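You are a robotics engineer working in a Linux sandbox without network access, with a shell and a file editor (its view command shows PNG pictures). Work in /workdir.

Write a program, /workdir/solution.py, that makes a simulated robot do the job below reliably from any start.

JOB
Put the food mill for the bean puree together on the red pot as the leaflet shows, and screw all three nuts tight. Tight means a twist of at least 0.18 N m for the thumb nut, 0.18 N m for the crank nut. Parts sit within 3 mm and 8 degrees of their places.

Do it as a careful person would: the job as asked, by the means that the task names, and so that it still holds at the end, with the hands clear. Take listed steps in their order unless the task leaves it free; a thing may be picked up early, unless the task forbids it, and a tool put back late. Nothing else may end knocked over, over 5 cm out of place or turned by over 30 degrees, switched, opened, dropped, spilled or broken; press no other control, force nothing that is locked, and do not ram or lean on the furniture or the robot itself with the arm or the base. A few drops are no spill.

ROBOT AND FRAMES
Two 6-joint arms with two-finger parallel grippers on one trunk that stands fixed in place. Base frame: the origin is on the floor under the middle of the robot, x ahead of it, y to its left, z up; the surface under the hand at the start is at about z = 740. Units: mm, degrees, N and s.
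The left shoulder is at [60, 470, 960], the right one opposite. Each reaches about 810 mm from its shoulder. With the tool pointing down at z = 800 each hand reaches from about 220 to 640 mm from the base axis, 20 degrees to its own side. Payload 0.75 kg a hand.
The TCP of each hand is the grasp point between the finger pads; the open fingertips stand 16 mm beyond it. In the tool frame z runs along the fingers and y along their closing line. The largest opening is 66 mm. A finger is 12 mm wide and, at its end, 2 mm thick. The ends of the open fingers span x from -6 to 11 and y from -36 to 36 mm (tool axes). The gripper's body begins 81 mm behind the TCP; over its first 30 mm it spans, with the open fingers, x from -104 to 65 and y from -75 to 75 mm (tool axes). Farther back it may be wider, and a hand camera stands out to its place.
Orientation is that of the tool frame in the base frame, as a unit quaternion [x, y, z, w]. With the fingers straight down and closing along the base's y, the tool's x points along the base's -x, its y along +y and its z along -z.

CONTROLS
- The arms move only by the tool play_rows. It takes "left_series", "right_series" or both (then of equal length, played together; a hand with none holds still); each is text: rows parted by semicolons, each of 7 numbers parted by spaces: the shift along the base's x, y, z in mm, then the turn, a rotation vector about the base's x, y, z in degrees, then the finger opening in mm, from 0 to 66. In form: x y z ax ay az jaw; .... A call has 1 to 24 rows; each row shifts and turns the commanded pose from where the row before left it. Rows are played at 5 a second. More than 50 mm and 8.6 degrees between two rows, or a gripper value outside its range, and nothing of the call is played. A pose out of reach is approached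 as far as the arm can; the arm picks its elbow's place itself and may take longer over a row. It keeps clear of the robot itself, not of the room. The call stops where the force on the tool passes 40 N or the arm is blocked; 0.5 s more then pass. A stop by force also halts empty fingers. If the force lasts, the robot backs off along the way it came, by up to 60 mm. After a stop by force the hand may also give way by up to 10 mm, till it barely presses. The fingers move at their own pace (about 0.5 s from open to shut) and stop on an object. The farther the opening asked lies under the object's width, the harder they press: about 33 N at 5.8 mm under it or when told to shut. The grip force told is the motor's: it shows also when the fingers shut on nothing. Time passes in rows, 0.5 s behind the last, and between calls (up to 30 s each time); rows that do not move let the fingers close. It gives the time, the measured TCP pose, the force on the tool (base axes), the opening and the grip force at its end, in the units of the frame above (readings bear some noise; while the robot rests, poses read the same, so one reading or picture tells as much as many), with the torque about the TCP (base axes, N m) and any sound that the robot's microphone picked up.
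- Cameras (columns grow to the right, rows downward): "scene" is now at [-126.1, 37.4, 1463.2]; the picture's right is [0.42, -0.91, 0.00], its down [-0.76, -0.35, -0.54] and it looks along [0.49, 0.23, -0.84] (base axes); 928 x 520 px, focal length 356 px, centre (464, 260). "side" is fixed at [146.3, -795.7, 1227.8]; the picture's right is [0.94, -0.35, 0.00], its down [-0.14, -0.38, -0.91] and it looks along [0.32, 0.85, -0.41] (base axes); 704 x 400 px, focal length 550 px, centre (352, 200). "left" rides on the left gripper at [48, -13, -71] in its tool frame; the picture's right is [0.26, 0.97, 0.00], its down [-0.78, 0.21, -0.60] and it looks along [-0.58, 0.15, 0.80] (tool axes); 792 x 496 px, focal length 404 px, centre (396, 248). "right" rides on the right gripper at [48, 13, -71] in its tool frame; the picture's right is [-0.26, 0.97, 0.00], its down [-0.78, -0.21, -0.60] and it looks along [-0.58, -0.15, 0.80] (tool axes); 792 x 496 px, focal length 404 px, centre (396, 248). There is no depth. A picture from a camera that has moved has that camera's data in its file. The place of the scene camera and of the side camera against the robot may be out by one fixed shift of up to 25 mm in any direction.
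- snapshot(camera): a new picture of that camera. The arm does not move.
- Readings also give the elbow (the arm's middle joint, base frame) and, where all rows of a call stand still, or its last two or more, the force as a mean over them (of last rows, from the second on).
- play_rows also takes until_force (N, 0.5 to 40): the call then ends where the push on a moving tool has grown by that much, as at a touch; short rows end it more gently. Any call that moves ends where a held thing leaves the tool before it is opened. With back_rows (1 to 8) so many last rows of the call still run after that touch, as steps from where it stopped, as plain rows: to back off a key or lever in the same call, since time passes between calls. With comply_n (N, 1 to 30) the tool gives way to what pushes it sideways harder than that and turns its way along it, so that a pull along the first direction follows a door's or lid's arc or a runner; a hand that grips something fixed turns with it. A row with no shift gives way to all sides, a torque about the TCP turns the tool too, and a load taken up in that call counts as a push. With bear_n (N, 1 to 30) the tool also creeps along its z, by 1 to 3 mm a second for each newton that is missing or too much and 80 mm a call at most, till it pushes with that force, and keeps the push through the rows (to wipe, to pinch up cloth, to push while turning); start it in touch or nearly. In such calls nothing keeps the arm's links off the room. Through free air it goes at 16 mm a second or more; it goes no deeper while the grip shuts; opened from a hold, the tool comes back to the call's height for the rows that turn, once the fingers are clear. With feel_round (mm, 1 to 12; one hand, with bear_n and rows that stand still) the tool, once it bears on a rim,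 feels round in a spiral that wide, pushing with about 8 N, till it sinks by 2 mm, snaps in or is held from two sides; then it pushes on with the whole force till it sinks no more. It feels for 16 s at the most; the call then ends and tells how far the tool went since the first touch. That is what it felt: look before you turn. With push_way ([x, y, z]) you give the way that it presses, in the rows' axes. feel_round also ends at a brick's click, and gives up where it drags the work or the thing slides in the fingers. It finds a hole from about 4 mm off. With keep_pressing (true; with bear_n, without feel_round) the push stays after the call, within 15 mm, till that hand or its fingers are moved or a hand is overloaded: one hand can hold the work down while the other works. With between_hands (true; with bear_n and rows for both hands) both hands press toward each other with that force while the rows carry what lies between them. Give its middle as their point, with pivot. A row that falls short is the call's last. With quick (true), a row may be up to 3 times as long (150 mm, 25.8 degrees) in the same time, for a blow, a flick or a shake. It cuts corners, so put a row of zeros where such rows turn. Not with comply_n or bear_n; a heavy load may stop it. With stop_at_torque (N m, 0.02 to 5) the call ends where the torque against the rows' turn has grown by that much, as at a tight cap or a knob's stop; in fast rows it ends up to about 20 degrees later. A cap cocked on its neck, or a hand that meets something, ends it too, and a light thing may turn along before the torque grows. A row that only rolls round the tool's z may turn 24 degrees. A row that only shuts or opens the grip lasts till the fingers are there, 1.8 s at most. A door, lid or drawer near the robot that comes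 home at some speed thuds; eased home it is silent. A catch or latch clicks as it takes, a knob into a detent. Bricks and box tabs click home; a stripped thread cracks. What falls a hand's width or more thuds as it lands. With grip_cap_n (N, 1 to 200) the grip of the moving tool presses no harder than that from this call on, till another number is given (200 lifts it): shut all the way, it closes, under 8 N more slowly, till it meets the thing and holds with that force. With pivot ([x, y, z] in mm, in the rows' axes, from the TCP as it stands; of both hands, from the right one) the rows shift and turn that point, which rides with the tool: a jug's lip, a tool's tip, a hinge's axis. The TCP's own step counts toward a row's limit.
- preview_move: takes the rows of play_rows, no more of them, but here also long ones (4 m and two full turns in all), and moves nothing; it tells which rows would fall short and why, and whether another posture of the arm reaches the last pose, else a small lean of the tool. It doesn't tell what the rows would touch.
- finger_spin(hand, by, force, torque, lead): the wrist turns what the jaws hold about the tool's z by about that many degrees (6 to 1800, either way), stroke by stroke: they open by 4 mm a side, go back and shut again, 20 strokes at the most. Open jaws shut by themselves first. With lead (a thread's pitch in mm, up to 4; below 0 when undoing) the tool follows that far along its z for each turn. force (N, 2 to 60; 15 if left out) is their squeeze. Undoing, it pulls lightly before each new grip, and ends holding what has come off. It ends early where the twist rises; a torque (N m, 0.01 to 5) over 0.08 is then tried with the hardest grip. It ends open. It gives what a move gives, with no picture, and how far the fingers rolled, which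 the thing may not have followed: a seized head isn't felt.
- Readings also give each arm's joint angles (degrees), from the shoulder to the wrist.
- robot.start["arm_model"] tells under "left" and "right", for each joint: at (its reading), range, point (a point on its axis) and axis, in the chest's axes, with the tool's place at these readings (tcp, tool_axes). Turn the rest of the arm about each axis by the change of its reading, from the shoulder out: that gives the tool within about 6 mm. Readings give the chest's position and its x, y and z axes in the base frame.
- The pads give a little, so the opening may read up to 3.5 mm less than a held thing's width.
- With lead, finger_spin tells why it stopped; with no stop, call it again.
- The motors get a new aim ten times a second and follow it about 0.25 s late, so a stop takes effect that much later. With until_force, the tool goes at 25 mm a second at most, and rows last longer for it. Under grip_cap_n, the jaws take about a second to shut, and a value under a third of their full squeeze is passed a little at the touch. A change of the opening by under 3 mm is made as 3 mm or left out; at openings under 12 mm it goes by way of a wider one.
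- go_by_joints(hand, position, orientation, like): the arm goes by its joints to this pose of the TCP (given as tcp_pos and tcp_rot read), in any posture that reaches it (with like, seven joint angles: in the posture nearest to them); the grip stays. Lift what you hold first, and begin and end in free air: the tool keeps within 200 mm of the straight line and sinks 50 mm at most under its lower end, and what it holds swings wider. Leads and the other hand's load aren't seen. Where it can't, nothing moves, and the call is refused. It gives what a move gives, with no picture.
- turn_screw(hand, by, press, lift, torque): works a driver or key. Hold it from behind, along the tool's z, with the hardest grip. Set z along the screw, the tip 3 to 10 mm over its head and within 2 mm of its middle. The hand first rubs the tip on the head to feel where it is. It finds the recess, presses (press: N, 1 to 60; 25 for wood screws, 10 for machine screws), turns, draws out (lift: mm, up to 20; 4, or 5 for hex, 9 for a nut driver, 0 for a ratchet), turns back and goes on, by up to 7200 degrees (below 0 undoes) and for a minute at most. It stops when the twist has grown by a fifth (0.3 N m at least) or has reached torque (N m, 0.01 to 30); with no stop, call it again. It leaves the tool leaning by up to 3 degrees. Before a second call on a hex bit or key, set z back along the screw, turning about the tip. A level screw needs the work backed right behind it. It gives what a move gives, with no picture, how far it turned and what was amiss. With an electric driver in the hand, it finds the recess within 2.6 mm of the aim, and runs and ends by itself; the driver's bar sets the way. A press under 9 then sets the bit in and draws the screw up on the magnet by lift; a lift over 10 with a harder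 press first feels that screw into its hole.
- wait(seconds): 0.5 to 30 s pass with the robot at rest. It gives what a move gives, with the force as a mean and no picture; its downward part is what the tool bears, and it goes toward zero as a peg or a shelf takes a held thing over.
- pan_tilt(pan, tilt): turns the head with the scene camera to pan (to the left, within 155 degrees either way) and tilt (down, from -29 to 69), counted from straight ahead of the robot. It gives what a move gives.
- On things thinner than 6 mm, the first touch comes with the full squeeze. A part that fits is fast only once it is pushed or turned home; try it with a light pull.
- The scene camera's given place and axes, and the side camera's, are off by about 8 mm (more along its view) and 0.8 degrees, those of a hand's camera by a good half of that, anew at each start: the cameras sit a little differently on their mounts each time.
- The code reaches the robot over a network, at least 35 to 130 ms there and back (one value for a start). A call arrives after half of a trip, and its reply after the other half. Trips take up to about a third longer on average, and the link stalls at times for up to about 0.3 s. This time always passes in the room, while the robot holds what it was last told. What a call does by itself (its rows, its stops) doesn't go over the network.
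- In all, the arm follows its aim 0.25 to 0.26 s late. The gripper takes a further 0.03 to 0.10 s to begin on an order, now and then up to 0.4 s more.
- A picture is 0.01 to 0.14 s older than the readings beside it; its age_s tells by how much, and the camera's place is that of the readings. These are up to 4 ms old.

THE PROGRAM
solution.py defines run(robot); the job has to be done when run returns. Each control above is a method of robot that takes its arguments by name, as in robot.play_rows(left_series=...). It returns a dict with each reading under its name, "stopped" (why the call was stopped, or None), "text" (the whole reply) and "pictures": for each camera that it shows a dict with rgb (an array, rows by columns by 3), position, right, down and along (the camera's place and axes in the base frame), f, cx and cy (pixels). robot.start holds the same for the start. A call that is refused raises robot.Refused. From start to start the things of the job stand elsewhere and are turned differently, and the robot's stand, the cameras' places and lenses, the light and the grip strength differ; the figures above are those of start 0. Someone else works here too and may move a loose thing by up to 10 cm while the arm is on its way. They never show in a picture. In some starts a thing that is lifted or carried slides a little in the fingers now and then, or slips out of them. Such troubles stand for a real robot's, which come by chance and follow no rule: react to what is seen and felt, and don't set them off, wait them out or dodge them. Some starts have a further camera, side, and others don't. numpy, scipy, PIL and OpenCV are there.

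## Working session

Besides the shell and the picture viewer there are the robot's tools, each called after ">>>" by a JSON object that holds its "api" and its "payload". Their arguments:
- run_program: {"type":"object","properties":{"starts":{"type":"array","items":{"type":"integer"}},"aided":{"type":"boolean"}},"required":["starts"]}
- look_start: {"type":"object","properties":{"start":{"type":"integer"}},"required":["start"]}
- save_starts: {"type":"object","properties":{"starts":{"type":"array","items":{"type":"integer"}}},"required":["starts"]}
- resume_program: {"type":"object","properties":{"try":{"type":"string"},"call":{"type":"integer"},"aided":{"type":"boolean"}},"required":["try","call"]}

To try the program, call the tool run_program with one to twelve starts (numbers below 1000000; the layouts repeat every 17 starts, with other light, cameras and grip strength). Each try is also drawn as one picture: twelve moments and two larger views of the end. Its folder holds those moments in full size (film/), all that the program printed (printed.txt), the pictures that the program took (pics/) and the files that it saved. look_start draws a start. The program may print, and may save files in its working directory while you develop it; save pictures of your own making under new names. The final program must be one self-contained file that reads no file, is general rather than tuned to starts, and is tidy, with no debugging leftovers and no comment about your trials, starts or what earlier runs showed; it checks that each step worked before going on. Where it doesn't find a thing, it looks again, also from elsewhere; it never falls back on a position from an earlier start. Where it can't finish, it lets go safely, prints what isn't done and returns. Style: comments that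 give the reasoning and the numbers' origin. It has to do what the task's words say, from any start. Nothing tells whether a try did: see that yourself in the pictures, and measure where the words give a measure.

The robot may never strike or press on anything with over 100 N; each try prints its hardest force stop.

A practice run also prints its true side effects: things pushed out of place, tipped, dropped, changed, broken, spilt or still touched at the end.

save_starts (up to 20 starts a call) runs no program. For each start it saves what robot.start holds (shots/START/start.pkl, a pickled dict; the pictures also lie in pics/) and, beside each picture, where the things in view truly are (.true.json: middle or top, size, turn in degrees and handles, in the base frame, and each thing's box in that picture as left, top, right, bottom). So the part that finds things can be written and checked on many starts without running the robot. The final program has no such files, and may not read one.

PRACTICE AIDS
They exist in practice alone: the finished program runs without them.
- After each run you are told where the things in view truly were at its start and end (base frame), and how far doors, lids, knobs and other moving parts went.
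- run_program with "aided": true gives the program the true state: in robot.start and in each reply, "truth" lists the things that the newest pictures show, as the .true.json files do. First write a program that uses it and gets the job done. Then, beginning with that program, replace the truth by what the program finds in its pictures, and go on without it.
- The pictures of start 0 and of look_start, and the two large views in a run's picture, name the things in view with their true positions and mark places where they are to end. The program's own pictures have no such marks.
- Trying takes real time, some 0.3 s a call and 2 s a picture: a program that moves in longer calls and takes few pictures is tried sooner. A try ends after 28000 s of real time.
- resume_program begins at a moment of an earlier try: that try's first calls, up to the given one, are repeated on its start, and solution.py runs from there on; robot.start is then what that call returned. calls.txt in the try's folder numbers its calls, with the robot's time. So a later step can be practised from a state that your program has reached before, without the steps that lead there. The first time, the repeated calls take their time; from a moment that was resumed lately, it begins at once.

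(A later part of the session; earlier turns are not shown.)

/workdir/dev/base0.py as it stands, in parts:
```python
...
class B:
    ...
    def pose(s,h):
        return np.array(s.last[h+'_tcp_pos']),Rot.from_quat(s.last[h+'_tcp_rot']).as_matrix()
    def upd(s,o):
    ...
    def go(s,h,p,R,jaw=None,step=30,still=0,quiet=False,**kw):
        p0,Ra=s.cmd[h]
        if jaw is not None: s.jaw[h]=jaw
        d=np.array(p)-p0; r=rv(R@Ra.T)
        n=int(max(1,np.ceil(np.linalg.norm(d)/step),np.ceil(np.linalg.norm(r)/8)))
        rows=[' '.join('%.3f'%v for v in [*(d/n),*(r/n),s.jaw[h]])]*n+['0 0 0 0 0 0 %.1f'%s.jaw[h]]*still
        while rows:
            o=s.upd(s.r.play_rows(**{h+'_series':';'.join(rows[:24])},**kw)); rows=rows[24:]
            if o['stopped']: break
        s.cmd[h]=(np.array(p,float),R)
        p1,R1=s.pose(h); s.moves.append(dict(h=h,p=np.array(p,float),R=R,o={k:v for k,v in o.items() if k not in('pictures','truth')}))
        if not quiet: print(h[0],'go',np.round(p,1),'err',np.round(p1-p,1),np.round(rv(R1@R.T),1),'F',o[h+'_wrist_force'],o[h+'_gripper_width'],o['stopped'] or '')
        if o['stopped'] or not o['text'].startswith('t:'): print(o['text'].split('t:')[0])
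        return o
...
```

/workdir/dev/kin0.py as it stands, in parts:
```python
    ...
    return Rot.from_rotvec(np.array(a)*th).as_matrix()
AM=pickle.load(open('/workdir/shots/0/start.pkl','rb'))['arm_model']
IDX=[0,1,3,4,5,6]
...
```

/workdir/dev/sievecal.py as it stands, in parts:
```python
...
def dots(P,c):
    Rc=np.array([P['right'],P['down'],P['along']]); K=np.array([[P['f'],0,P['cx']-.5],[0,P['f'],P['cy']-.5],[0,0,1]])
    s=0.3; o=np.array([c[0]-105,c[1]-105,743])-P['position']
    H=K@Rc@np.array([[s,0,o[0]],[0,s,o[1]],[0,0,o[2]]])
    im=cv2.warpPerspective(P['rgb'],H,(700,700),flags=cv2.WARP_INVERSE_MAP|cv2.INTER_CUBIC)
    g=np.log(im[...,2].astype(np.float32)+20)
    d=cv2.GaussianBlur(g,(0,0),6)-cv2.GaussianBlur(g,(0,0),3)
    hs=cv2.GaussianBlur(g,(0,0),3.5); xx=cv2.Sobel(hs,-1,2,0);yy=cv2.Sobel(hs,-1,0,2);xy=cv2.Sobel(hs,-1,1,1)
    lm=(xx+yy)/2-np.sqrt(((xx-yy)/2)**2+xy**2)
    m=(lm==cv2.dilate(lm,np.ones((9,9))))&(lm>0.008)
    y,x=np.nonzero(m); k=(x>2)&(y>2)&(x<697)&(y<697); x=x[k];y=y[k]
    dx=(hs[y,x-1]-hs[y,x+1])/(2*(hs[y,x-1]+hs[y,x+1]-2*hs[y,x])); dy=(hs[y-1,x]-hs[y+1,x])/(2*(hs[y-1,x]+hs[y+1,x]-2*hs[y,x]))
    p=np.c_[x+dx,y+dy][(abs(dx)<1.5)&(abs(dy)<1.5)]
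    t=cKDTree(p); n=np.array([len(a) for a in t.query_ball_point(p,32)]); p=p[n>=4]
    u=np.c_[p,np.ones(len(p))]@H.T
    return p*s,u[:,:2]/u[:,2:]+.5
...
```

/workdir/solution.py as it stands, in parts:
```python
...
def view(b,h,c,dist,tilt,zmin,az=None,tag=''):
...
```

```bash
mkdir -p /workdir/src; cd /workdir/src; cat > a_geometry.py <<'E'
import cv2
import numpy as np

RAD = np.pi / 180
UP = np.array([0., 0., 1.])


# ----------------------------------------------------------------------------------------
# Geometry. Poses are 4x4 matrices in mm; a small change of pose is a 6-vector (mm, degrees).
# ----------------------------------------------------------------------------------------

def norm(v):
    return float(np.linalg.norm(v))


def wrap(angle, period=360.):
    return (angle + period / 2) % period - period / 2


def bearing(v):
    return float(np.degrees(np.arctan2(v[1], v[0])))


def heading(angle):
    return np.array([np.cos(angle * RAD), np.sin(angle * RAD), 0.])


def pose(place=(0, 0, 0), turn=(0, 0, 0)):
    """The pose at `place`, turned by the rotation vector `turn`."""
    T = np.eye(4)
    T[:3, :3] = cv2.Rodrigues(np.asarray(turn, float) * RAD)[0]
    T[:3, 3] = place
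    return T


def upright(place, yaw=0.):
    return pose(place, (0, 0, yaw))


def inv(T):
    out = np.eye(4)
    out[:3, :3] = T[:3, :3].T
    out[:3, 3] = -T[:3, :3].T @ T[:3, 3]
    return out


def rotvec(R):
    """Rotation vector of a rotation matrix, exact also for tiny angles."""
    axis = np.array([R[2, 1] - R[1, 2], R[0, 2] - R[2, 0], R[1, 0] - R[0, 1]]) / 2
    sine, cosine = norm(axis), (np.trace(R) - 1) / 2
    if cosine < -0.9:
        return cv2.Rodrigues(np.ascontiguousarray(R))[0].ravel() / RAD
    return axis / max(sine, 1e-12) * np.arctan2(sine, cosine) / RAD


def nudged(T, change):
    """T after a change given in its own axes."""
    return T @ pose(change[:3], change[3:])


def change_between(A, B):
    """The change, in A's axes, that leads from A to B."""
    D = inv(A) @ B
    return np.r_[D[:3, 3], rotvec(D[:3, :3])]


def blend(A, B, share):
    return nudged(A, share * change_between(A, B))


def shifted(T, shift):
    """T moved along the base's axes."""
    return pose(shift) @ T


def carried(T, points):
    return np.asarray(points, float) @ T[:3, :3].T + T[:3, 3]


def yaw_of(T):
    return bearing(T[:3, 0])


def lean_of(T):
    return float(np.degrees(np.arccos(np.clip(T[2, 2], -1, 1))))


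def from_quaternion(place, q):
    q = np.asarray(q, float)
    sine = max(norm(q[:3]), 1e-12)
    return pose(place, q[:3] / sine * 2 * np.arctan2(sine, q[3]) / RAD)
E
cat > b_shapes.py <<'E'


# ----------------------------------------------------------------------------------------
# Models of the parts: their visible edges, and the surfaces that hide edges.
# ----------------------------------------------------------------------------------------

class Shape:
    """A part in its own frame: z up from its underside, on its axis or main hole."""

    def __init__(self, spacing):
        self.spacing = spacing                  # mm between the sampled edge points
        self.points, self.tangents = np.zeros((0, 3)), np.zeros((0, 3))
        self.walls, self.cones, self.blocks = [], [], []

    def curve(self, points):
        points = np.asarray(points, float)
        self.points = np.vstack([self.points, (points[1:] + points[:-1]) / 2])
        self.tangents = np.vstack([self.tangents, np.diff(points, axis=0)])
        return self

    def steps(self, length, least=2):
        return max(least, int(round(length / self.spacing))) + 1

    def line(self, a, b):
        return self.curve(np.linspace(a, b, self.steps(round(norm(np.subtract(a, b))))))

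    def ring(self, radius, z, x=0.):
        angle = np.linspace(0, 2 * np.pi, self.steps(6.3 * round(radius), 14))
        radius = radius / np.cos(angle[1] / 2)  # the chords' middles then lie on the circle
        return self.curve(np.c_[x + radius * np.cos(angle), radius * np.sin(angle), z + 0 * angle])

    def frame(self, x0, x1, half, z):
        corners = [(x0, -half, z), (x1, -half, z), (x1, half, z), (x0, half, z)]
        for i in range(4):
            self.line(corners[i - 1], corners[i])
        return self

    def turned(self, profile, rings=(), walls=(), x=0.):
        """A surface of revolution through the (radius, z) points of `profile`. Of these,
        `rings` make a circular edge, and the stretches that start at `walls` an outline."""
        for i, (a, b) in enumerate(zip(profile, profile[1:])):
            self.cones.append((x, *a, *b))
            if i in walls:
                self.walls.append(self.cones[-1])
        for i in rings:
            self.ring(*profile[i], x)
        return self

    def block(self, x0, x1, half, z0, z1):
        self.blocks.append(np.array([[x0, -half, z0], [x1, half, z1]], float))
        return self

    def edges(self, eye):
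        """Points and directions of all edges and of the outlines as seen from `eye`."""
        points, tangents = [self.points], [self.tangents]
        for x, r0, z0, r1, z1 in self.walls:
            slope = (r1 - r0) / (z1 - z0)
            offset = eye[:2] - (x, 0)
            cosine = (r0 + slope * (eye[2] - z0)) / max(norm(offset), 1e-6)
            if abs(cosine) >= 1:
                continue
            share = np.linspace(0.1, 0.9, self.steps(round(abs(z1 - z0)), 4))[:, None]
            for side in (1, -1):
                out = heading(bearing(offset) + side * np.arccos(cosine) / RAD)
                a, b = r0 * out + (x, 0, z0), r1 * out + (x, 0, z1)
                points.append(a + share * (b - a))
                tangents.append(0 * share + (b - a))
        tangents = np.vstack(tangents)
        return np.vstack(points), tangents / np.linalg.norm(tangents, axis=1)[:, None]

    def hides(self, points, eye):
        """Which of the points (in this frame) lie behind one of the surfaces."""
        ray = eye - points
        length = np.linalg.norm(ray, axis=1)
        start = 0.8 / length                    # a surface doesn't hide its own edge
        hidden = np.zeros(len(points), bool)
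        with np.errstate(divide='ignore', invalid='ignore'):
            for x, r0, z0, r1, z1 in self.cones:
                p = points[:, :2] - (x, 0)
                if abs(z1 - z0) < 1e-6:
                    t = (z0 - points[:, 2]) / ray[:, 2]
                    r = np.linalg.norm(p + t[:, None] * ray[:, :2], axis=1)
                    hidden |= (t > start) & (t < 1) & (r > min(r0, r1)) & (r < max(r0, r1))
                    continue
                slope = (r1 - r0) / (z1 - z0)
                r, dr = r0 + slope * (points[:, 2] - z0), slope * ray[:, 2]
                a = (ray[:, :2] ** 2).sum(1) - dr ** 2
                b = (p * ray[:, :2]).sum(1) - r * dr
                root = np.sqrt(b * b - a * ((p ** 2).sum(1) - r ** 2))
                for t in ((root - b) / a, (-root - b) / a):
                    z = points[:, 2] + t * ray[:, 2]
                    hidden |= (t > start) & (t < 1) & (z > min(z0, z1)) & (z < max(z0, z1))
            for box in self.blocks:
                t = (box[:, None] - points) / ray
                enter, leave = t.min(0).max(1), t.max(0).min(1)
                hidden |= (leave > np.maximum(enter, 0) + start) & (enter < 1)
        return hidden
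E
cat > d_vision.py <<'E'


# ----------------------------------------------------------------------------------------
# Pictures, and fitting a model's edges to them.
# ----------------------------------------------------------------------------------------

class View:
    """One picture with what was read when it was taken."""

    def __init__(self, camera, picture, joints=None, opening=None):
        self.camera, self.joints, self.opening = camera, joints, opening
        self.rgb = np.asarray(picture['rgb'])
        self.f = float(picture['f'])
        self.centre = np.array([picture['cx'], picture['cy']], float) - 0.5
        self.given = np.eye(4)
        u, _, vt = np.linalg.svd(np.array([picture['right'], picture['down'], picture['along']]).T)
        self.given[:3, :3], self.given[:3, 3] = u @ vt, picture['position']
        self.blocked = np.zeros(self.rgb.shape[:2], np.uint8)
        # On a log scale an edge is about as strong in shadow as in sunlight.
        soft = cv2.GaussianBlur(self.rgb.astype(np.float32), (0, 0), 0.9)
        level = np.log(soft + 0.35 * soft.mean() + 10)
        self.slopes = [cv2.Scharr(level, -1, 1, 0) / 32, cv2.Scharr(level, -1, 0, 1) / 32]
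        self.soft = soft

    def forget_pixels(self):
        self.rgb = self.soft = self.slopes = self.blocked = None

    def project(self, points):
        return points[..., :2] / np.maximum(points[..., 2:], 1.) * self.f + self.centre

    def block(self, points, margin):
        """Mark the convex hull of these points (camera frame) as covered."""
        hull = cv2.convexHull(np.clip(self.project(points), -2e4, 2e4).astype(np.int32))
        cv2.fillConvexPoly(self.blocked, hull, 1)
        cv2.polylines(self.blocked, [hull], True, 1, 2 * margin + 1)

    def is_open(self, pixels):
        """Which of the pixels lie in the picture and aren't covered."""
        height, width = self.blocked.shape
        u, v = np.rint(pixels[..., 0]).astype(int), np.rint(pixels[..., 1]).astype(int)
        inside = (u >= 2) & (v >= 2) & (u < width - 2) & (v < height - 2)
        return inside & (self.blocked[v * inside, u * inside] == 0)

    def edge_strength(self, pixels, normals):
        """The colour slope across the lines with these normals; 0 for edges that run otherwise."""
        grid = pixels.astype(np.float32)
        dx, dy = (cv2.remap(s, grid, None, cv2.INTER_LINEAR) for s in self.slopes)
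        nx, ny = normals[:, 0, None, None], normals[:, 1, None, None]
        across, along = ((dx * nx + dy * ny) ** 2).sum(2), ((dy * nx - dx * ny) ** 2).sum(2)
        return np.sqrt(across) * (across / (across + along + 1e-9)) ** 3


class Outline:
    """The edge points of a shape at pose T (camera frame) that the picture can show."""

    def __init__(self, view, shape, T, others=()):
        eye = inv(T)[:3, 3]
        points, tangents = shape.edges(eye)
        seen = carried(T, points)
        keep = (seen[:, 2] > 25) & ~shape.hides(points, eye)
        self.possible = int(keep.sum())
        for other, T_other in others:
            back = inv(T_other)
            keep &= ~other.hides(carried(back, seen), back[:3, 3])
        pixels = view.project(seen)
        run = view.project(seen + 0.01 * tangents @ T[:3, :3].T) - pixels
        length = np.linalg.norm(run, axis=1)
        # An edge that points at the camera shrinks to a dot and tells nothing.
        keep &= view.is_open(pixels) & (length > 0.002 * view.f / np.maximum(seen[:, 2], 1))
        self.points, self.pixels, seen = points[keep], pixels[keep], seen[keep]
        self.normals = run[keep, ::-1] * (1, -1) / length[keep, None]
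        # How far each point moves along its normal for a change of T.
        push = np.c_[self.normals, -(self.normals * seen[:, :2]).sum(1) / seen[:, 2]]
        push = (push * view.f / seen[:, 2:]) @ T[:3, :3]
        self.gain = np.c_[push, np.cross(self.points, push) * RAD]

    def __len__(self):
        return len(self.points)

    def profiles(self, view, reach, step):
        """Edge strength along each normal, from -reach to reach pixels."""
        offsets = np.arange(-reach, reach + step / 2, step)
        pixels = self.pixels[:, None] + offsets[:, None] * self.normals[:, None]
        return offsets, view.edge_strength(pixels, self.normals) * view.is_open(pixels)


FAINT_EDGE = 0.03       # log-colour slope per pixel: above the wood's grain and the sensor's


def nearest_edges(view, outline, reach):
    """For each outline point: the offset of the best edge close by, and a weight from 0 to 1."""
    offsets, strength = outline.profiles(view, reach + 0.5, 0.5)
    left, mid, right = strength[:, :-2], strength[:, 1:-1], strength[:, 2:]
    worth = (mid >= left) * (mid > right) * mid ** 2 / (mid ** 2 + FAINT_EDGE ** 2)
    best = np.argmax(worth * np.sqrt(mid) * np.exp(-2 * (offsets[1:-1] / reach) ** 2), axis=1)
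    a, b, c, weight = (x[np.arange(len(best)), best] for x in (left, mid, right, worth))
    fraction = np.clip((a - c) / np.minimum(2 * (a - 2 * b + c), -1e-9), -0.5, 0.5)
    return offsets[1:-1][best] + 0.5 * fraction, weight


def best_change(view, outline, mean, spread):
    """The change of pose that lays the outline on most edges, by annealed sampling from the
    prior (mean, spread). It looks at all points at once, so single wrong edges don't catch it."""
    rng = np.random.default_rng(0)
    gain = outline.gain @ spread
    wobble = np.linalg.norm(gain, axis=1)
    reach = int(np.clip(3 * wobble.max() + 3, 4, 40))
    _, strength = outline.profiles(view, reach, 0.5)
    peaks = strength >= cv2.dilate(strength, np.ones((1, 5), np.uint8))
    worth = (peaks * strength ** 2 / (strength ** 2 + FAINT_EDGE ** 2)).astype(np.float32)
    base, rows = outline.gain @ mean + reach, np.arange(len(outline))
    draws = rng.standard_normal((1200, 6))
    width = max(float(np.median(wobble)) / 2.5, 1.)
    while True:
        lobe = np.exp(-0.5 * (np.arange(-int(6 * width), int(6 * width) + 1) / (2 * width)) ** 2)
        padded = np.pad(worth, ((0, 0), (len(lobe) // 2,) * 2))
        reward = np.max([w * padded[:, i:i + worth.shape[1]] for i, w in enumerate(lobe)], axis=0)
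        for _ in range(2):
            where = np.clip(np.rint(2 * (base + draws @ gain.T)), 0, 4 * reach).astype(int)
            # The prior only breaks ties: three sigma cost what 4 % of the outline bring.
            score = reward[rows, where].mean(1) - 0.004 * (draws ** 2).sum(1)
            elite = draws[np.argsort(-score)[:60]]
            step = (elite[rng.integers(60, size=1140)] - elite[rng.integers(60, size=1140)])
            draws = np.vstack([elite, elite[rng.integers(60, size=1140)]
                               + step * rng.uniform(0.1, 0.8, (1140, 1))])
        if width <= 0.7:
            return mean + spread @ elite[0]
        width = max(width / 1.6, 0.7)


class Fit:
    """A shape fitted to a picture. Near the pose T (camera frame), the edges ask for
    root @ change = wish, each row with unit variance. `support` is the share of the
    outline that lies on an edge, `shown` the share that the picture can show at all."""

    def __init__(self, view, shape, guess, covariance, others=()):
        self.view, self.T, self.support, self.shown = view, guess, 0., 0.
        spread = np.linalg.cholesky(covariance + 1e-8 * np.eye(6))
        firmness = np.linalg.inv(spread @ spread.T)
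        outline = Outline(view, shape, guess, others)
        if len(outline) < 12:
            return
        self.T = nudged(guess, best_change(view, outline, np.zeros(6), spread))
        for reach in (4., 3., 2.5, 2.):
            outline = Outline(view, shape, self.T, others)
            if len(outline) < 12:
                return
            offset, weight = nearest_edges(view, outline, reach)
            back, change = change_between(self.T, guess), np.zeros(6)
            # Neighbouring points share the model's errors: they count as 40 at 0.6 px each.
            scale = min(1., 40 / len(outline)) / 0.6 ** 2
            for _ in range(5):
                miss = offset - outline.gain @ change
                trust = scale * weight / (1 + (miss / (0.35 * reach)) ** 2) ** 2
                normal = outline.gain.T @ (trust[:, None] * outline.gain)
                pull = outline.gain.T @ (trust * offset)
                change = np.linalg.solve(normal + firmness, pull + firmness @ back)
            self.T = nudged(self.T, change)
        self.root = np.linalg.cholesky(normal + 1e-7 * np.eye(6)).T
        self.wish = np.linalg.solve(self.root.T, pull - normal @ change)
        self.support = float(np.mean(weight * np.exp(-0.5 * (miss / 1.2) ** 2)))
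        self.shown = len(outline) / outline.possible
E
cat > e_world.py <<'E'


# ----------------------------------------------------------------------------------------
# Where things are and how the robot is really built: one least-squares problem over all fits.
# ----------------------------------------------------------------------------------------

class Chain:
    """The joints of one arm: waist, shoulder, elbow, forearm roll, wrist pitch, wrist roll.
    With all at zero the arm points straight up. Lengths come from the robot's arm_model."""

    def __init__(self, start, hand):
        model = start['arm_model'][hand]
        used = [i for i, (low, high) in enumerate(model['range']) if high > low]
        points = np.array(model['point'], float)[used]
        self.limits = np.array(model['range'], float)[used]
        self.shoulder = points[1] + np.rint(start['chest position'])
        self.sense = float(np.sign(model['axis'][0][2]))       # the left arm is a mirror image
        self.upper, self.fore = norm(points[2] - points[1]), norm(points[4] - points[2])
        self.hand = norm(model['tcp'] - points[4])
        # The elbow stands to the front of the upper arm's line by this angle.
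        self.crook = np.arccos((points[2] - points[1])[2] / self.upper) / RAD
        forward = heading(self.sense * model['at'][0]) @ (points[2] - points[1])
        self.crook = np.sign(forward) * self.crook - model['at'][1]

    def frames(self, q):
        """The pose of each joint's link, and last that of the tool."""
        s, T, out = self.sense, pose(self.shoulder), []
        elbow = self.upper * np.array([np.sin(self.crook * RAD), 0, np.cos(self.crook * RAD)])
        for place, turn in (((0, 0, 0), (0, 0, s * q[0])), ((0, 0, 0), (0, q[1], 0)),
                            (elbow, (0, q[2], 0)), ((0, 0, self.fore), (0, 0, s * q[3])),
                            ((0, 0, 0), (0, q[4], 0)), ((0, 0, self.hand), (0, 0, s * q[5]))):
            T = T @ pose(place, turn)
            out.append(T)
        return out

    def tool(self, q):
        return self.frames(q)[-1]

    def axes(self, q):
        """Direction of each joint's axis, and a point on it."""
        F = self.frames(q)
        return (np.array([f[:3, 1] if i in (1, 2, 4) else self.sense * f[:3, 2]
                          for i, f in enumerate(F)]), np.array([f[:3, 3] for f in F]))

    def stretch(self, T):
        """Distance from the shoulder to the wrist when the tool is at T."""
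        return norm(T[:3, 3] - self.hand * T[:3, 2] - self.shoulder)

    def joints(self, T):
        """The joint angles (elbow up, wrist bent down) for tool pose T, or for the nearest."""
        wrist = T[:3, 3] - self.hand * T[:3, 2] - self.shoulder
        a, b, waist = self.upper, self.fore, bearing(wrist)
        bend = np.arccos(np.clip((wrist @ wrist - a * a - b * b) / (2 * a * b), -1, 1))
        rise = np.arctan2(norm(wrist[:2]), wrist[2]) - np.arctan2(b * np.sin(bend),
                                                                  a + b * np.cos(bend))
        M = (inv(upright((0, 0, 0), waist) @ pose(turn=(0, (rise + bend) / RAD, 0))) @ T)
        return np.array([self.sense * waist, rise / RAD - self.crook, bend / RAD + self.crook,
                         self.sense * bearing(M[:2, 2]), np.arccos(np.clip(M[2, 2], -1, 1)) / RAD,
                         self.sense * bearing((-M[2, 0], M[2, 1]))])

    def levers(self, q):
        """How far elbow, wrist and TCP stand out beyond the joint before them, in metres."""
        F = self.frames(q)
        return np.diff([F[0][:3, 0] @ F[i][:3, 3] for i in (1, 2, 4, 5)]) / 1000

    def weight(self, q):
        """Gravity's torque on shoulder, elbow and wrist pitch, each about 1 at full stretch."""
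        upper, fore, hand = self.levers(q)
        return np.array([0, 1.8 * upper + 1.3 * fore + 0.4 * hand, 2.8 * fore + 0.8 * hand, 0,
                         5 * hand, 0])


class Thing:
    """A part for as long as it stays put: on the table, on other parts or in a hand."""

    def __init__(self, part, T, sigma, hand=None, on_table=False):
        self.part, self.T, self.hand, self.on_table = part, T, hand, on_table
        self.prior, self.sigma, self.index = T, np.array(sigma, float), None

    @property
    def place(self):
        return self.T[:3, 3].copy()


class World:
    """The unknowns are the table's height, each camera's place on its mount, each arm's joint
    zeros, sag and stand, and the pose of every Thing."""

    MOUNT, ZERO, SAG, STAND = slice(0, 6), slice(6, 12), slice(12, 18), slice(18, 24)
    # Priors, from the errors that the robot's description gives for cameras and readings.
    ARM_SIGMA = ([4, 4, 4, .5, .5, .5] + [1, 1, 1, 2, 2, 2.5] + [1e-3, .2, .2, 1e-3, .2, 1e-3]
                 + [1, 1, 1, .15, .15, 1e-3])
    HEAD_SIGMA = [15, 15, 15, .8, .8, .8] + [1e-3] * 18
    JITTER = np.array([.15, .15, .15, .04, .04, .04])          # of one picture's camera pose

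    def __init__(self, start):
        self.chains = {hand: Chain(start, hand) for hand in ('left', 'right')}
        self.mounts = {}
        for hand in self.chains:
            tool = from_quaternion(start[hand + '_tcp_pos'], start[hand + '_tcp_rot'])
            self.mounts[hand] = inv(tool) @ View(hand, start['pictures'][hand]).given
        self.first = {'left': 1, 'right': 25, 'scene': 49}
        self.sigma = np.array([4.] + 2 * self.ARM_SIGMA + self.HEAD_SIGMA)
        self.values = np.zeros(len(self.sigma))
        self.covariance = np.diag(self.sigma ** 2)
        self.things, self.fits = [], []

    @property
    def table(self):
        return 740. + self.values[0]

    def errors(self, camera):
        return self.values[self.first[camera]:self.first[camera] + 24]

    def true_joints(self, hand, q):
        errors = self.errors(hand)
        return q + errors[self.ZERO] + errors[self.SAG] * self.chains[hand].weight(q)

    def stand(self, hand):
        base = pose(self.chains[hand].shoulder)
        return nudged(base, self.errors(hand)[self.STAND]) @ inv(base)

    def tool(self, hand, q):
        """Where the tool truly is when the joints read q."""
        return self.stand(hand) @ self.chains[hand].tool(self.true_joints(hand, q))

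    def joints_for(self, hand, T):
        """What the joints read when the tool truly is at T."""
        true = self.chains[hand].joints(inv(self.stand(hand)) @ T)
        return 2 * true - self.true_joints(hand, true)

    def mount(self, hand):
        return nudged(self.mounts[hand], self.errors(hand)[self.MOUNT])

    def eye(self, view):
        """Where the camera truly was."""
        if view.joints is None:
            return nudged(view.given, self.errors('scene')[self.MOUNT])
        return self.tool(view.camera, view.joints) @ self.mount(view.camera)

    def seen_from(self, view, thing):
        """The thing's pose in the camera's frame."""
        return inv(self.mount(view.camera) if thing.hand else self.eye(view)) @ thing.T

    def add(self, thing):
        thing.index = len(self.covariance)
        self.covariance = np.pad(self.covariance, (0, 6))
        sigma = np.where(thing.on_table & (np.arange(6) == 2), 0.2, thing.sigma)
        self.covariance[-6:, -6:] = np.diag(sigma ** 2)
        if thing.on_table:
            z = thing.index + 2
            self.covariance[z, :z] = self.covariance[:z, z] = self.covariance[0, :z]
            self.covariance[z, z] += self.covariance[0, 0]
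        self.things.append(thing)
        return thing

    def sensitivity(self, view, thing):
        """The thing's pose in the camera's frame; how it changes with the unknowns that bear
        on it; their indices; and how it changes with the camera's own jitter."""
        T = self.seen_from(view, thing)
        back = inv(T)

        def about(axes, points):                # the camera turns: the thing goes the other way
            return np.c_[np.cross(axes, points) * RAD, -axes].T

        def frame_moves(F):
            slide = np.r_[-F[:3, :3], np.zeros((3, 3))]
            return np.c_[slide, about(F[:3, :3].T, F[:3, 3])]

        J = np.zeros((6, 24))
        J[:, self.MOUNT] = frame_moves(back)
        if view.joints is not None and not thing.hand:
            chain = self.chains[view.camera]
            axes, points = chain.axes(self.true_joints(view.camera, view.joints))
            local = inv(thing.T) @ self.stand(view.camera)
            J[:, self.ZERO] = about(axes @ local[:3, :3].T, carried(local, points))
            J[:, self.SAG] = J[:, self.ZERO] * chain.weight(view.joints)
            J[:, self.STAND] = frame_moves(local @ pose(chain.shoulder))
        first = self.first[view.camera]
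        index = np.r_[first:first + 24, thing.index:thing.index + 6]
        jitter = J[:, self.MOUNT] * self.JITTER * (0.5 if thing.hand else 1)
        return T, np.c_[J, np.eye(6)], index, jitter

    def expect(self, view, thing):
        """The pose in which the picture should show the thing, and its covariance."""
        T, J, index, jitter = self.sensitivity(view, thing)
        return T, J @ self.covariance[np.ix_(index, index)] @ J.T + jitter @ jitter.T

    def misfit(self, thing, fit):
        T, J, index, jitter = self.sensitivity(fit.view, thing)
        noise = fit.root @ jitter
        white = np.linalg.inv(np.linalg.cholesky(np.eye(6) + noise @ noise.T))
        return (white @ (fit.wish - fit.root @ change_between(fit.T, T)),
                white @ fit.root @ J, index)

    def learn(self, thing, fit):
        self.fits.append((thing, fit))
        self.solve()

    def solve(self, rounds=2):
        """Gauss-Newton. A fit that disagrees with the others counts less and less."""
        for round_ in range(rounds):
            count = len(self.covariance)
            H, g = np.zeros((count, count)), np.zeros(count)
            own = np.arange(len(self.values))
            H[own, own], g[own] = self.sigma ** -2, -self.values / self.sigma ** 2
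            for thing in self.things:
                own = np.arange(thing.index, thing.index + 6)
                firm = thing.sigma ** -2
                if thing.on_table:
                    z, firm[2] = own[2], 0
                    H[np.ix_([0, z], [0, z])] += np.array([[25, -25], [-25, 25]])
                    g[[0, z]] += np.array([25, -25]) * (thing.T[2, 3] - self.table)
                H[own, own] += firm
                g[own] += firm * change_between(thing.T, thing.prior)
            for k, (thing, fit) in enumerate(self.fits):
                miss, J, index = self.misfit(thing, fit)
                fresh = round_ == 0 and k == len(self.fits) - 1
                weight = 1. if fresh else 1 / (1 + miss @ miss / 25)
                H[np.ix_(index, index)] += weight * J.T @ J
                g[index] += weight * J.T @ miss
            self.covariance = np.linalg.inv(H)
            step = self.covariance @ g
            self.values += step[:len(self.values)]
            for thing in self.things:
                thing.T = nudged(thing.T, step[thing.index:thing.index + 6])
E
cd /workdir; cat > dev/lib.py <<'E'
import glob,os,pickle,json,sys
_src=os.path.join(os.path.dirname(os.path.abspath(__file__)),'..','src')
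for _f in sorted(glob.glob(_src+'/[a-y]_*.py')): exec(compile(open(_f).read(),_f,'exec'))
np.set_printoptions(suppress=True,linewidth=200,precision=2)
def overlay(view,items,scale=2,crop=None,pad=25):
    """items: (shape,T,others,color)"""
    im=cv2.resize(view.rgb[...,::-1],None,fx=scale,fy=scale,interpolation=cv2.INTER_CUBIC); allp=[]
    for it in items:
        o=Outline(view,it[0],it[1],it[2] if len(it)>2 else ())
        for p in o.pixels: cv2.circle(im,tuple(np.rint(((p+.5)*scale-.5)*16).astype(int)),16,it[3] if len(it)>3 else (0,255,0),-1,cv2.LINE_AA,4)
        allp.append(o.pixels)
    allp=np.vstack(allp) if allp else []
    if crop and len(allp):
        lo=np.maximum((allp.min(0)-pad)*scale,0).astype(int); hi=((allp.max(0)+pad)*scale).astype(int); im=im[lo[1]:hi[1],lo[0]:hi[0]]
    return im
def sheet(ims,path,cols=3,w=620,h=420,labels=None):
    W=np.zeros((h*((len(ims)+cols-1)//cols),w*cols,3),np.uint8)
    for k,im in enumerate(ims):
        s=min(w/im.shape[1],h/im.shape[0]); im=cv2.resize(im,(int(im.shape[1]*s),int(im.shape[0]*s)),interpolation=cv2.INTER_AREA if s<1 else cv2.INTER_CUBIC)
        if labels: cv2.putText(im,str(labels[k]),(3,14),0,.5,(255,0,255),1)
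        W[k//cols*h:k//cols*h+im.shape[0],k%cols*w:k%cols*w+im.shape[1]]=im
    cv2.imwrite(path,W)
E
cat > dev/dims.py <<'E'
import sys; sys.path.insert(0,'/workdir/dev')
from lib import *
D=dict(fAx=8.5,fz=16.7,fBx=-.8,fIx=-20,fIy=1,fUx=21,fUy=28,fty=1.6,
 pr=95,pri=92,prz=85,pz2=82,pb=3,phy=126.5,phz=62,
 br=96,bri=94,bz=78,bsz=60,bsr=83,bsz2=62,bfr=52,bfz=3,bfo=60,bfz2=3,bh0=97,bh1=148,bhw=13,bhz=80,bhz0=68,sx=115,sr=3,sz=100,bbr=62,
 vr=59.5,vz=3,vpr=6,vpz=19,vpt=5,
 ll=127,lw=13,lz=10,lr=7.5,lsr=3.5,lsx=115,
 ur=12,uz=41,uri=7,
 tr=13,tz=19,trt=10,tzs=16,cr=14,cz=22,crt=10.5,czs=18.5,
 k0=-15,k1=79,kw=12,kz=10,kh=5,kx=66,kr=13.5,kz1=24,kz2=39,krt=8,kzt=46,kr0=10,
 ar=56,az0=2,az1=20,aa0=8,aa1=352,ahr=13,ahz=28,ahc=25,aht=10,asr=6.5,asz=80,aqz=90,aq=4.6,atr=3.5,atz=104)
if os.path.exists('/workdir/dev/dims.json'): D.update(json.load(open('/workdir/dev/dims.json')))
def shapes(name,D,opening=66):
    d=type('d',(),D)
    if name=='finger':
        s=Shape(2.)
        for g in (1,-1):
            P=lambda x,y,z:np.array([x,g*(y+opening/2),z])
            A,B,A2=P(d.fAx,0,d.fz),P(d.fBx,0,d.fz),P(d.fAx,d.fty,d.fz)
            s.curve(np.linspace(A,B,8)[1:-1]); s.curve(np.linspace(B,B+(P(d.fIx,d.fIy,-45)-B)*.7,20)[1:]); s.curve(np.linspace(A2,A2+(P(d.fUx,d.fUy,-45)-A2)*.45,16)[1:])
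        return s
    if name=='pot':
        s=Shape(7.).turned([(0,0),(d.pr,d.pb),(d.pr,d.pz2),(d.pri,d.prz),(91,83),(90,5),(0,5)],rings=(1,2,3),walls=(1,))
        return s
    if name=='bowl':
        s=Shape(7.).turned([(d.bfr,d.bfz),(d.bfo,d.bfz2),(d.bsr,d.bsz2),(d.bri,d.bsz2),(d.bri,d.bz),(d.br,d.bz),(d.br,d.bsz),(d.bsr+2,d.bsz),(d.bbr,0)],rings=(0,1,2,4,5,6),walls=(5,7))
        s.spacing=4.
        for g in (1,-1):
            a,b=sorted((g*d.bh0,g*d.bh1)); s.block(a,b,d.bhw-1,d.bhz0+1,d.bhz-1)
            for y in (1,-1): s.line((g*(d.bh0+3),y*d.bhw,d.bhz),(g*(d.bh1-3),y*d.bhw,d.bhz))
            s.line((g*d.bh1,-10,d.bhz),(g*d.bh1,10,d.bhz))
            s.turned([(d.sr,d.bhz),(d.sr,d.sz),(0,d.sz)],rings=(1,),walls=(0,),x=g*d.sx)
        return s
    if name=='sieve':
        return Shape(4.).turned([(d.vr,0),(d.vr,d.vz),(d.vpr,d.vz),(d.vpr,d.vpz-1),(d.vpt,d.vpz),(0,d.vpz)],rings=(1,4),walls=(2,))
    if name=='bar':
        s=Shape(5.).frame(-d.ll,d.ll,d.lw,d.lz).block(-d.ll,d.ll,d.lw,0,d.lz).ring(d.lr,d.lz)
        return s.ring(d.lsr,d.lz,d.lsx).ring(d.lsr,d.lz,-d.lsx)
    if name=='bush':
        return Shape(2.5).turned([(d.ur,0),(d.ur,d.uz),(d.uri,d.uz),(d.uri,0)],rings=(0,1,2),walls=(0,))
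    if name=='thumb':
        return Shape(2.).turned([(d.tr,0),(d.tr,d.tzs),(d.trt,d.tz),(0,d.tz)],rings=(0,2),walls=(0,1))
    if name=='cnut':
        return Shape(2.).turned([(d.cr,0),(d.cr,d.czs),(d.crt,d.cz),(0,d.cz)],rings=(0,2),walls=(0,1))
    if name=='crank':
        s=Shape(3.).frame(d.k0,d.k1,d.kw,d.kz).block(d.k0,d.k1,d.kw,0,d.kz); s.spacing=2.; s.frame(-d.kh,d.kh,d.kh,d.kz); s.spacing=3.
        return s.turned([(d.kr0,d.kz),(d.kr,d.kz1),(d.kr,d.kz2),(d.krt,d.kzt),(0,d.kzt)],rings=(3,),walls=(0,1,2),x=d.kx)
    if name=='paddle':
        s=Shape(4.); t=np.linspace(0,1,70); a=(d.aa0+(d.aa1-d.aa0)*t)*RAD; z=d.az0+(d.az1-d.az0)*t
        s.curve(np.c_[d.ar*np.cos(a),d.ar*np.sin(a),z])
        for i in (0,-1): s.line((16*np.cos(a[i]),16*np.sin(a[i]),z[i]),(54*np.cos(a[i]),54*np.sin(a[i]),z[i]))
        s.spacing=3.
        s.turned([(d.ahr,16),(d.ahr,d.ahc),(d.aht,d.ahz),(d.asr,d.ahz),(d.asr,d.asz),(d.aq,d.asz),(d.aq,d.aqz),(d.atr,d.aqz),(d.atr,d.atz),(0,d.atz)],rings=(1,4,8),walls=(0,3,7))
        return s
def block_fingers(W,v,D=D):
    M=inv(W.mount(v.camera))
    for g in (1,-1):
        for pts in ([(8.5,0,17),(-.8,0,17),(8.5,2,17),(-.8,2,17),(-20,0,-45),(D['fUx'],D['fUy'],-45),(-20,28,-45),(D['fUx'],0,-45)],
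                    [(16,0,-30),(16,18,-22),(30,0,-48),(30,40,-48),(-20,0,-45),(-20,40,-45)]):
            v.block(carried(M,np.array(pts)*(1,g,1)+(0,g*v.opening/2,0)),3)
def mkview(W,e):
    h=e['cam']; rd=e['rd']
    if h=='scene': return View(h,e['P'])
    return View(h,e['P'],W.chains[h].joints(from_quaternion(rd[h+'_tcp_pos'],rd[h+'_tcp_rot'])),rd[h+'_gripper_width'])
E
cat > /tmp/a.py <<'E'
import sys; sys.path.insert(0,'/workdir/dev')
from dims import *
import time
L=pickle.load(open('runs/007_start14/log.pkl','rb')); S=pickle.load(open('shots/14/start.pkl','rb')); W=World(S)
for h in W.chains: c=W.chains[h]; print(c.shoulder,c.upper,c.fore,c.hand,c.crook,c.sense, c.joints(from_quaternion(S[h+'_tcp_pos'],S[h+'_tcp_rot'])),S[h+'_joint angles'])
ims=[];lab=[]
for h,ids in (('left',(0,1,2,3)),('right',(40,41,42,43))):
    th=W.add(Thing('finger',np.eye(4),[1e-2]*6,hand=h))
    for i in ids:
        v=mkview(W,L[i]); sh=shapes('finger',D,v.opening); t0=time.time(); f=Fit(v,sh,*W.expect(v,th)); W.learn(th,f)
        print(i,round(f.support,2),W.errors(h)[:6],W.mount(h)[:3,3],time.time()-t0)
        im=overlay(v,[(sh,f.T)],1); block_fingers(W,v); im[v.blocked>0,2]+=60; ims.append(im); lab.append(i)
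sheet(ims,'/tmp/m.png',4,475,300,lab)
E
python3 /tmp/a.py
```

```text
[ 60. 470. 960.] 305.86130843897206 300.0213659058301 199.74068188528844 11.22963206279021 -1.0 [30.31  0.85 88.1   0.02 92.23 30.2 ] [30.3, 0.8, 0.0, 88.1, 0.0, 92.2, 30.2]
[  60. -470.  960.] 305.8943935413004 299.9864830288192 199.75132039613658 11.219339017613198 1.0 [ 62.94  31.47  47.7   -0.02 102.11  62.37] [62.9, 31.5, 0.0, 47.7, 0.1, 102.1, 62.3]
0 0.52 [ 0.43 -2.85 -1.55 -0.14 -0.11  0.56] [ 52.25 -13.91 -69.31] 0.08265089988708496
1 0.5 [ 0.51 -2.78 -1.6  -0.12 -0.16  0.57] [ 52.25 -13.82 -69.4 ] 0.01434183120727539
2 0.55 [ 0.61 -2.63 -1.78 -0.09 -0.25  0.55] [ 52.26 -13.73 -69.62] 0.014290571212768555
3 0.52 [ 0.57 -2.51 -1.93 -0.06 -0.28  0.5 ] [ 52.24 -13.76 -69.82] 0.014245748519897461
40 0.64 [-4.02 -2.81  5.66  0.36 -0.13  0.32] [ 49.12   9.   -64.66] 0.03545498847961426
41 0.59 [-3.9  -2.78  5.62  0.39 -0.19  0.31] [ 49.09   9.12 -64.71] 0.009991884231567383
42 0.57 [-3.78 -2.77  5.65  0.41 -0.25  0.31] [ 49.03   9.23 -64.7 ] 0.01124715805053711
43 0.52 [-3.85 -2.69  5.65  0.46 -0.21  0.3 ] [ 48.99   9.14 -64.74] 0.010390043258666992
```

View /tmp/m.png

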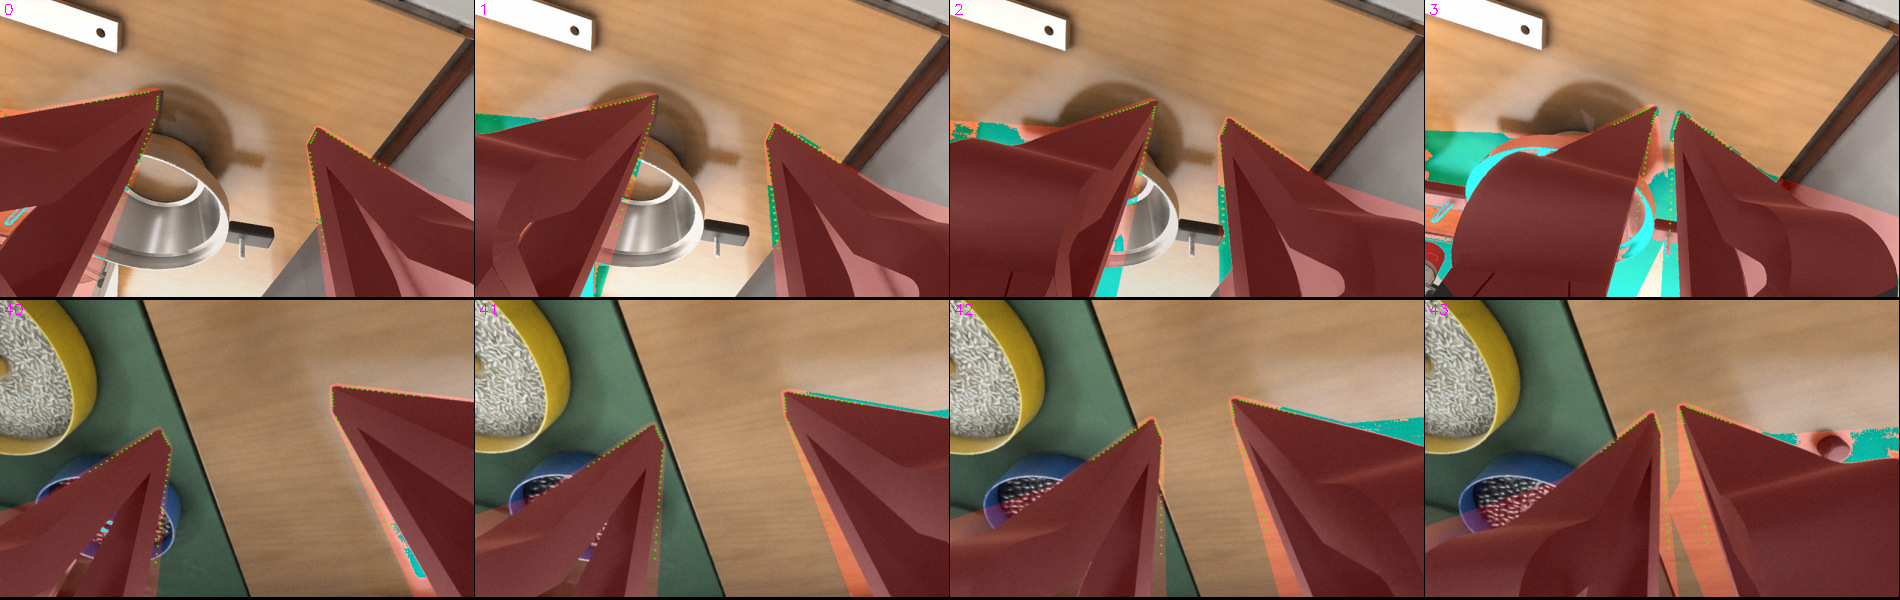

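```bash
cd /workdir; ls; ls src dev runs; wc -l src/* dev/*.py
```

```text
dev
pics
runs
shots
solution.py
src
start0
dev:
base0.py
dims.py
kin0.py
lib.py
lm.py
mont.py
sievecal.py

runs:
002_start6
003_start0
005_start14
006_start4
006_start6
007_start14

src:
a_geometry.py
b_shapes.py
d_vision.py
e_world.py
   91 src/a_geometry.py
   97 src/b_shapes.py
  162 src/d_vision.py
  226 src/e_world.py
   52 dev/base0.py
   64 dev/dims.py
   13 dev/kin0.py
   22 dev/lib.py
    9 dev/lm.py
   14 dev/mont.py
   65 dev/sievecal.py
  815 total
```

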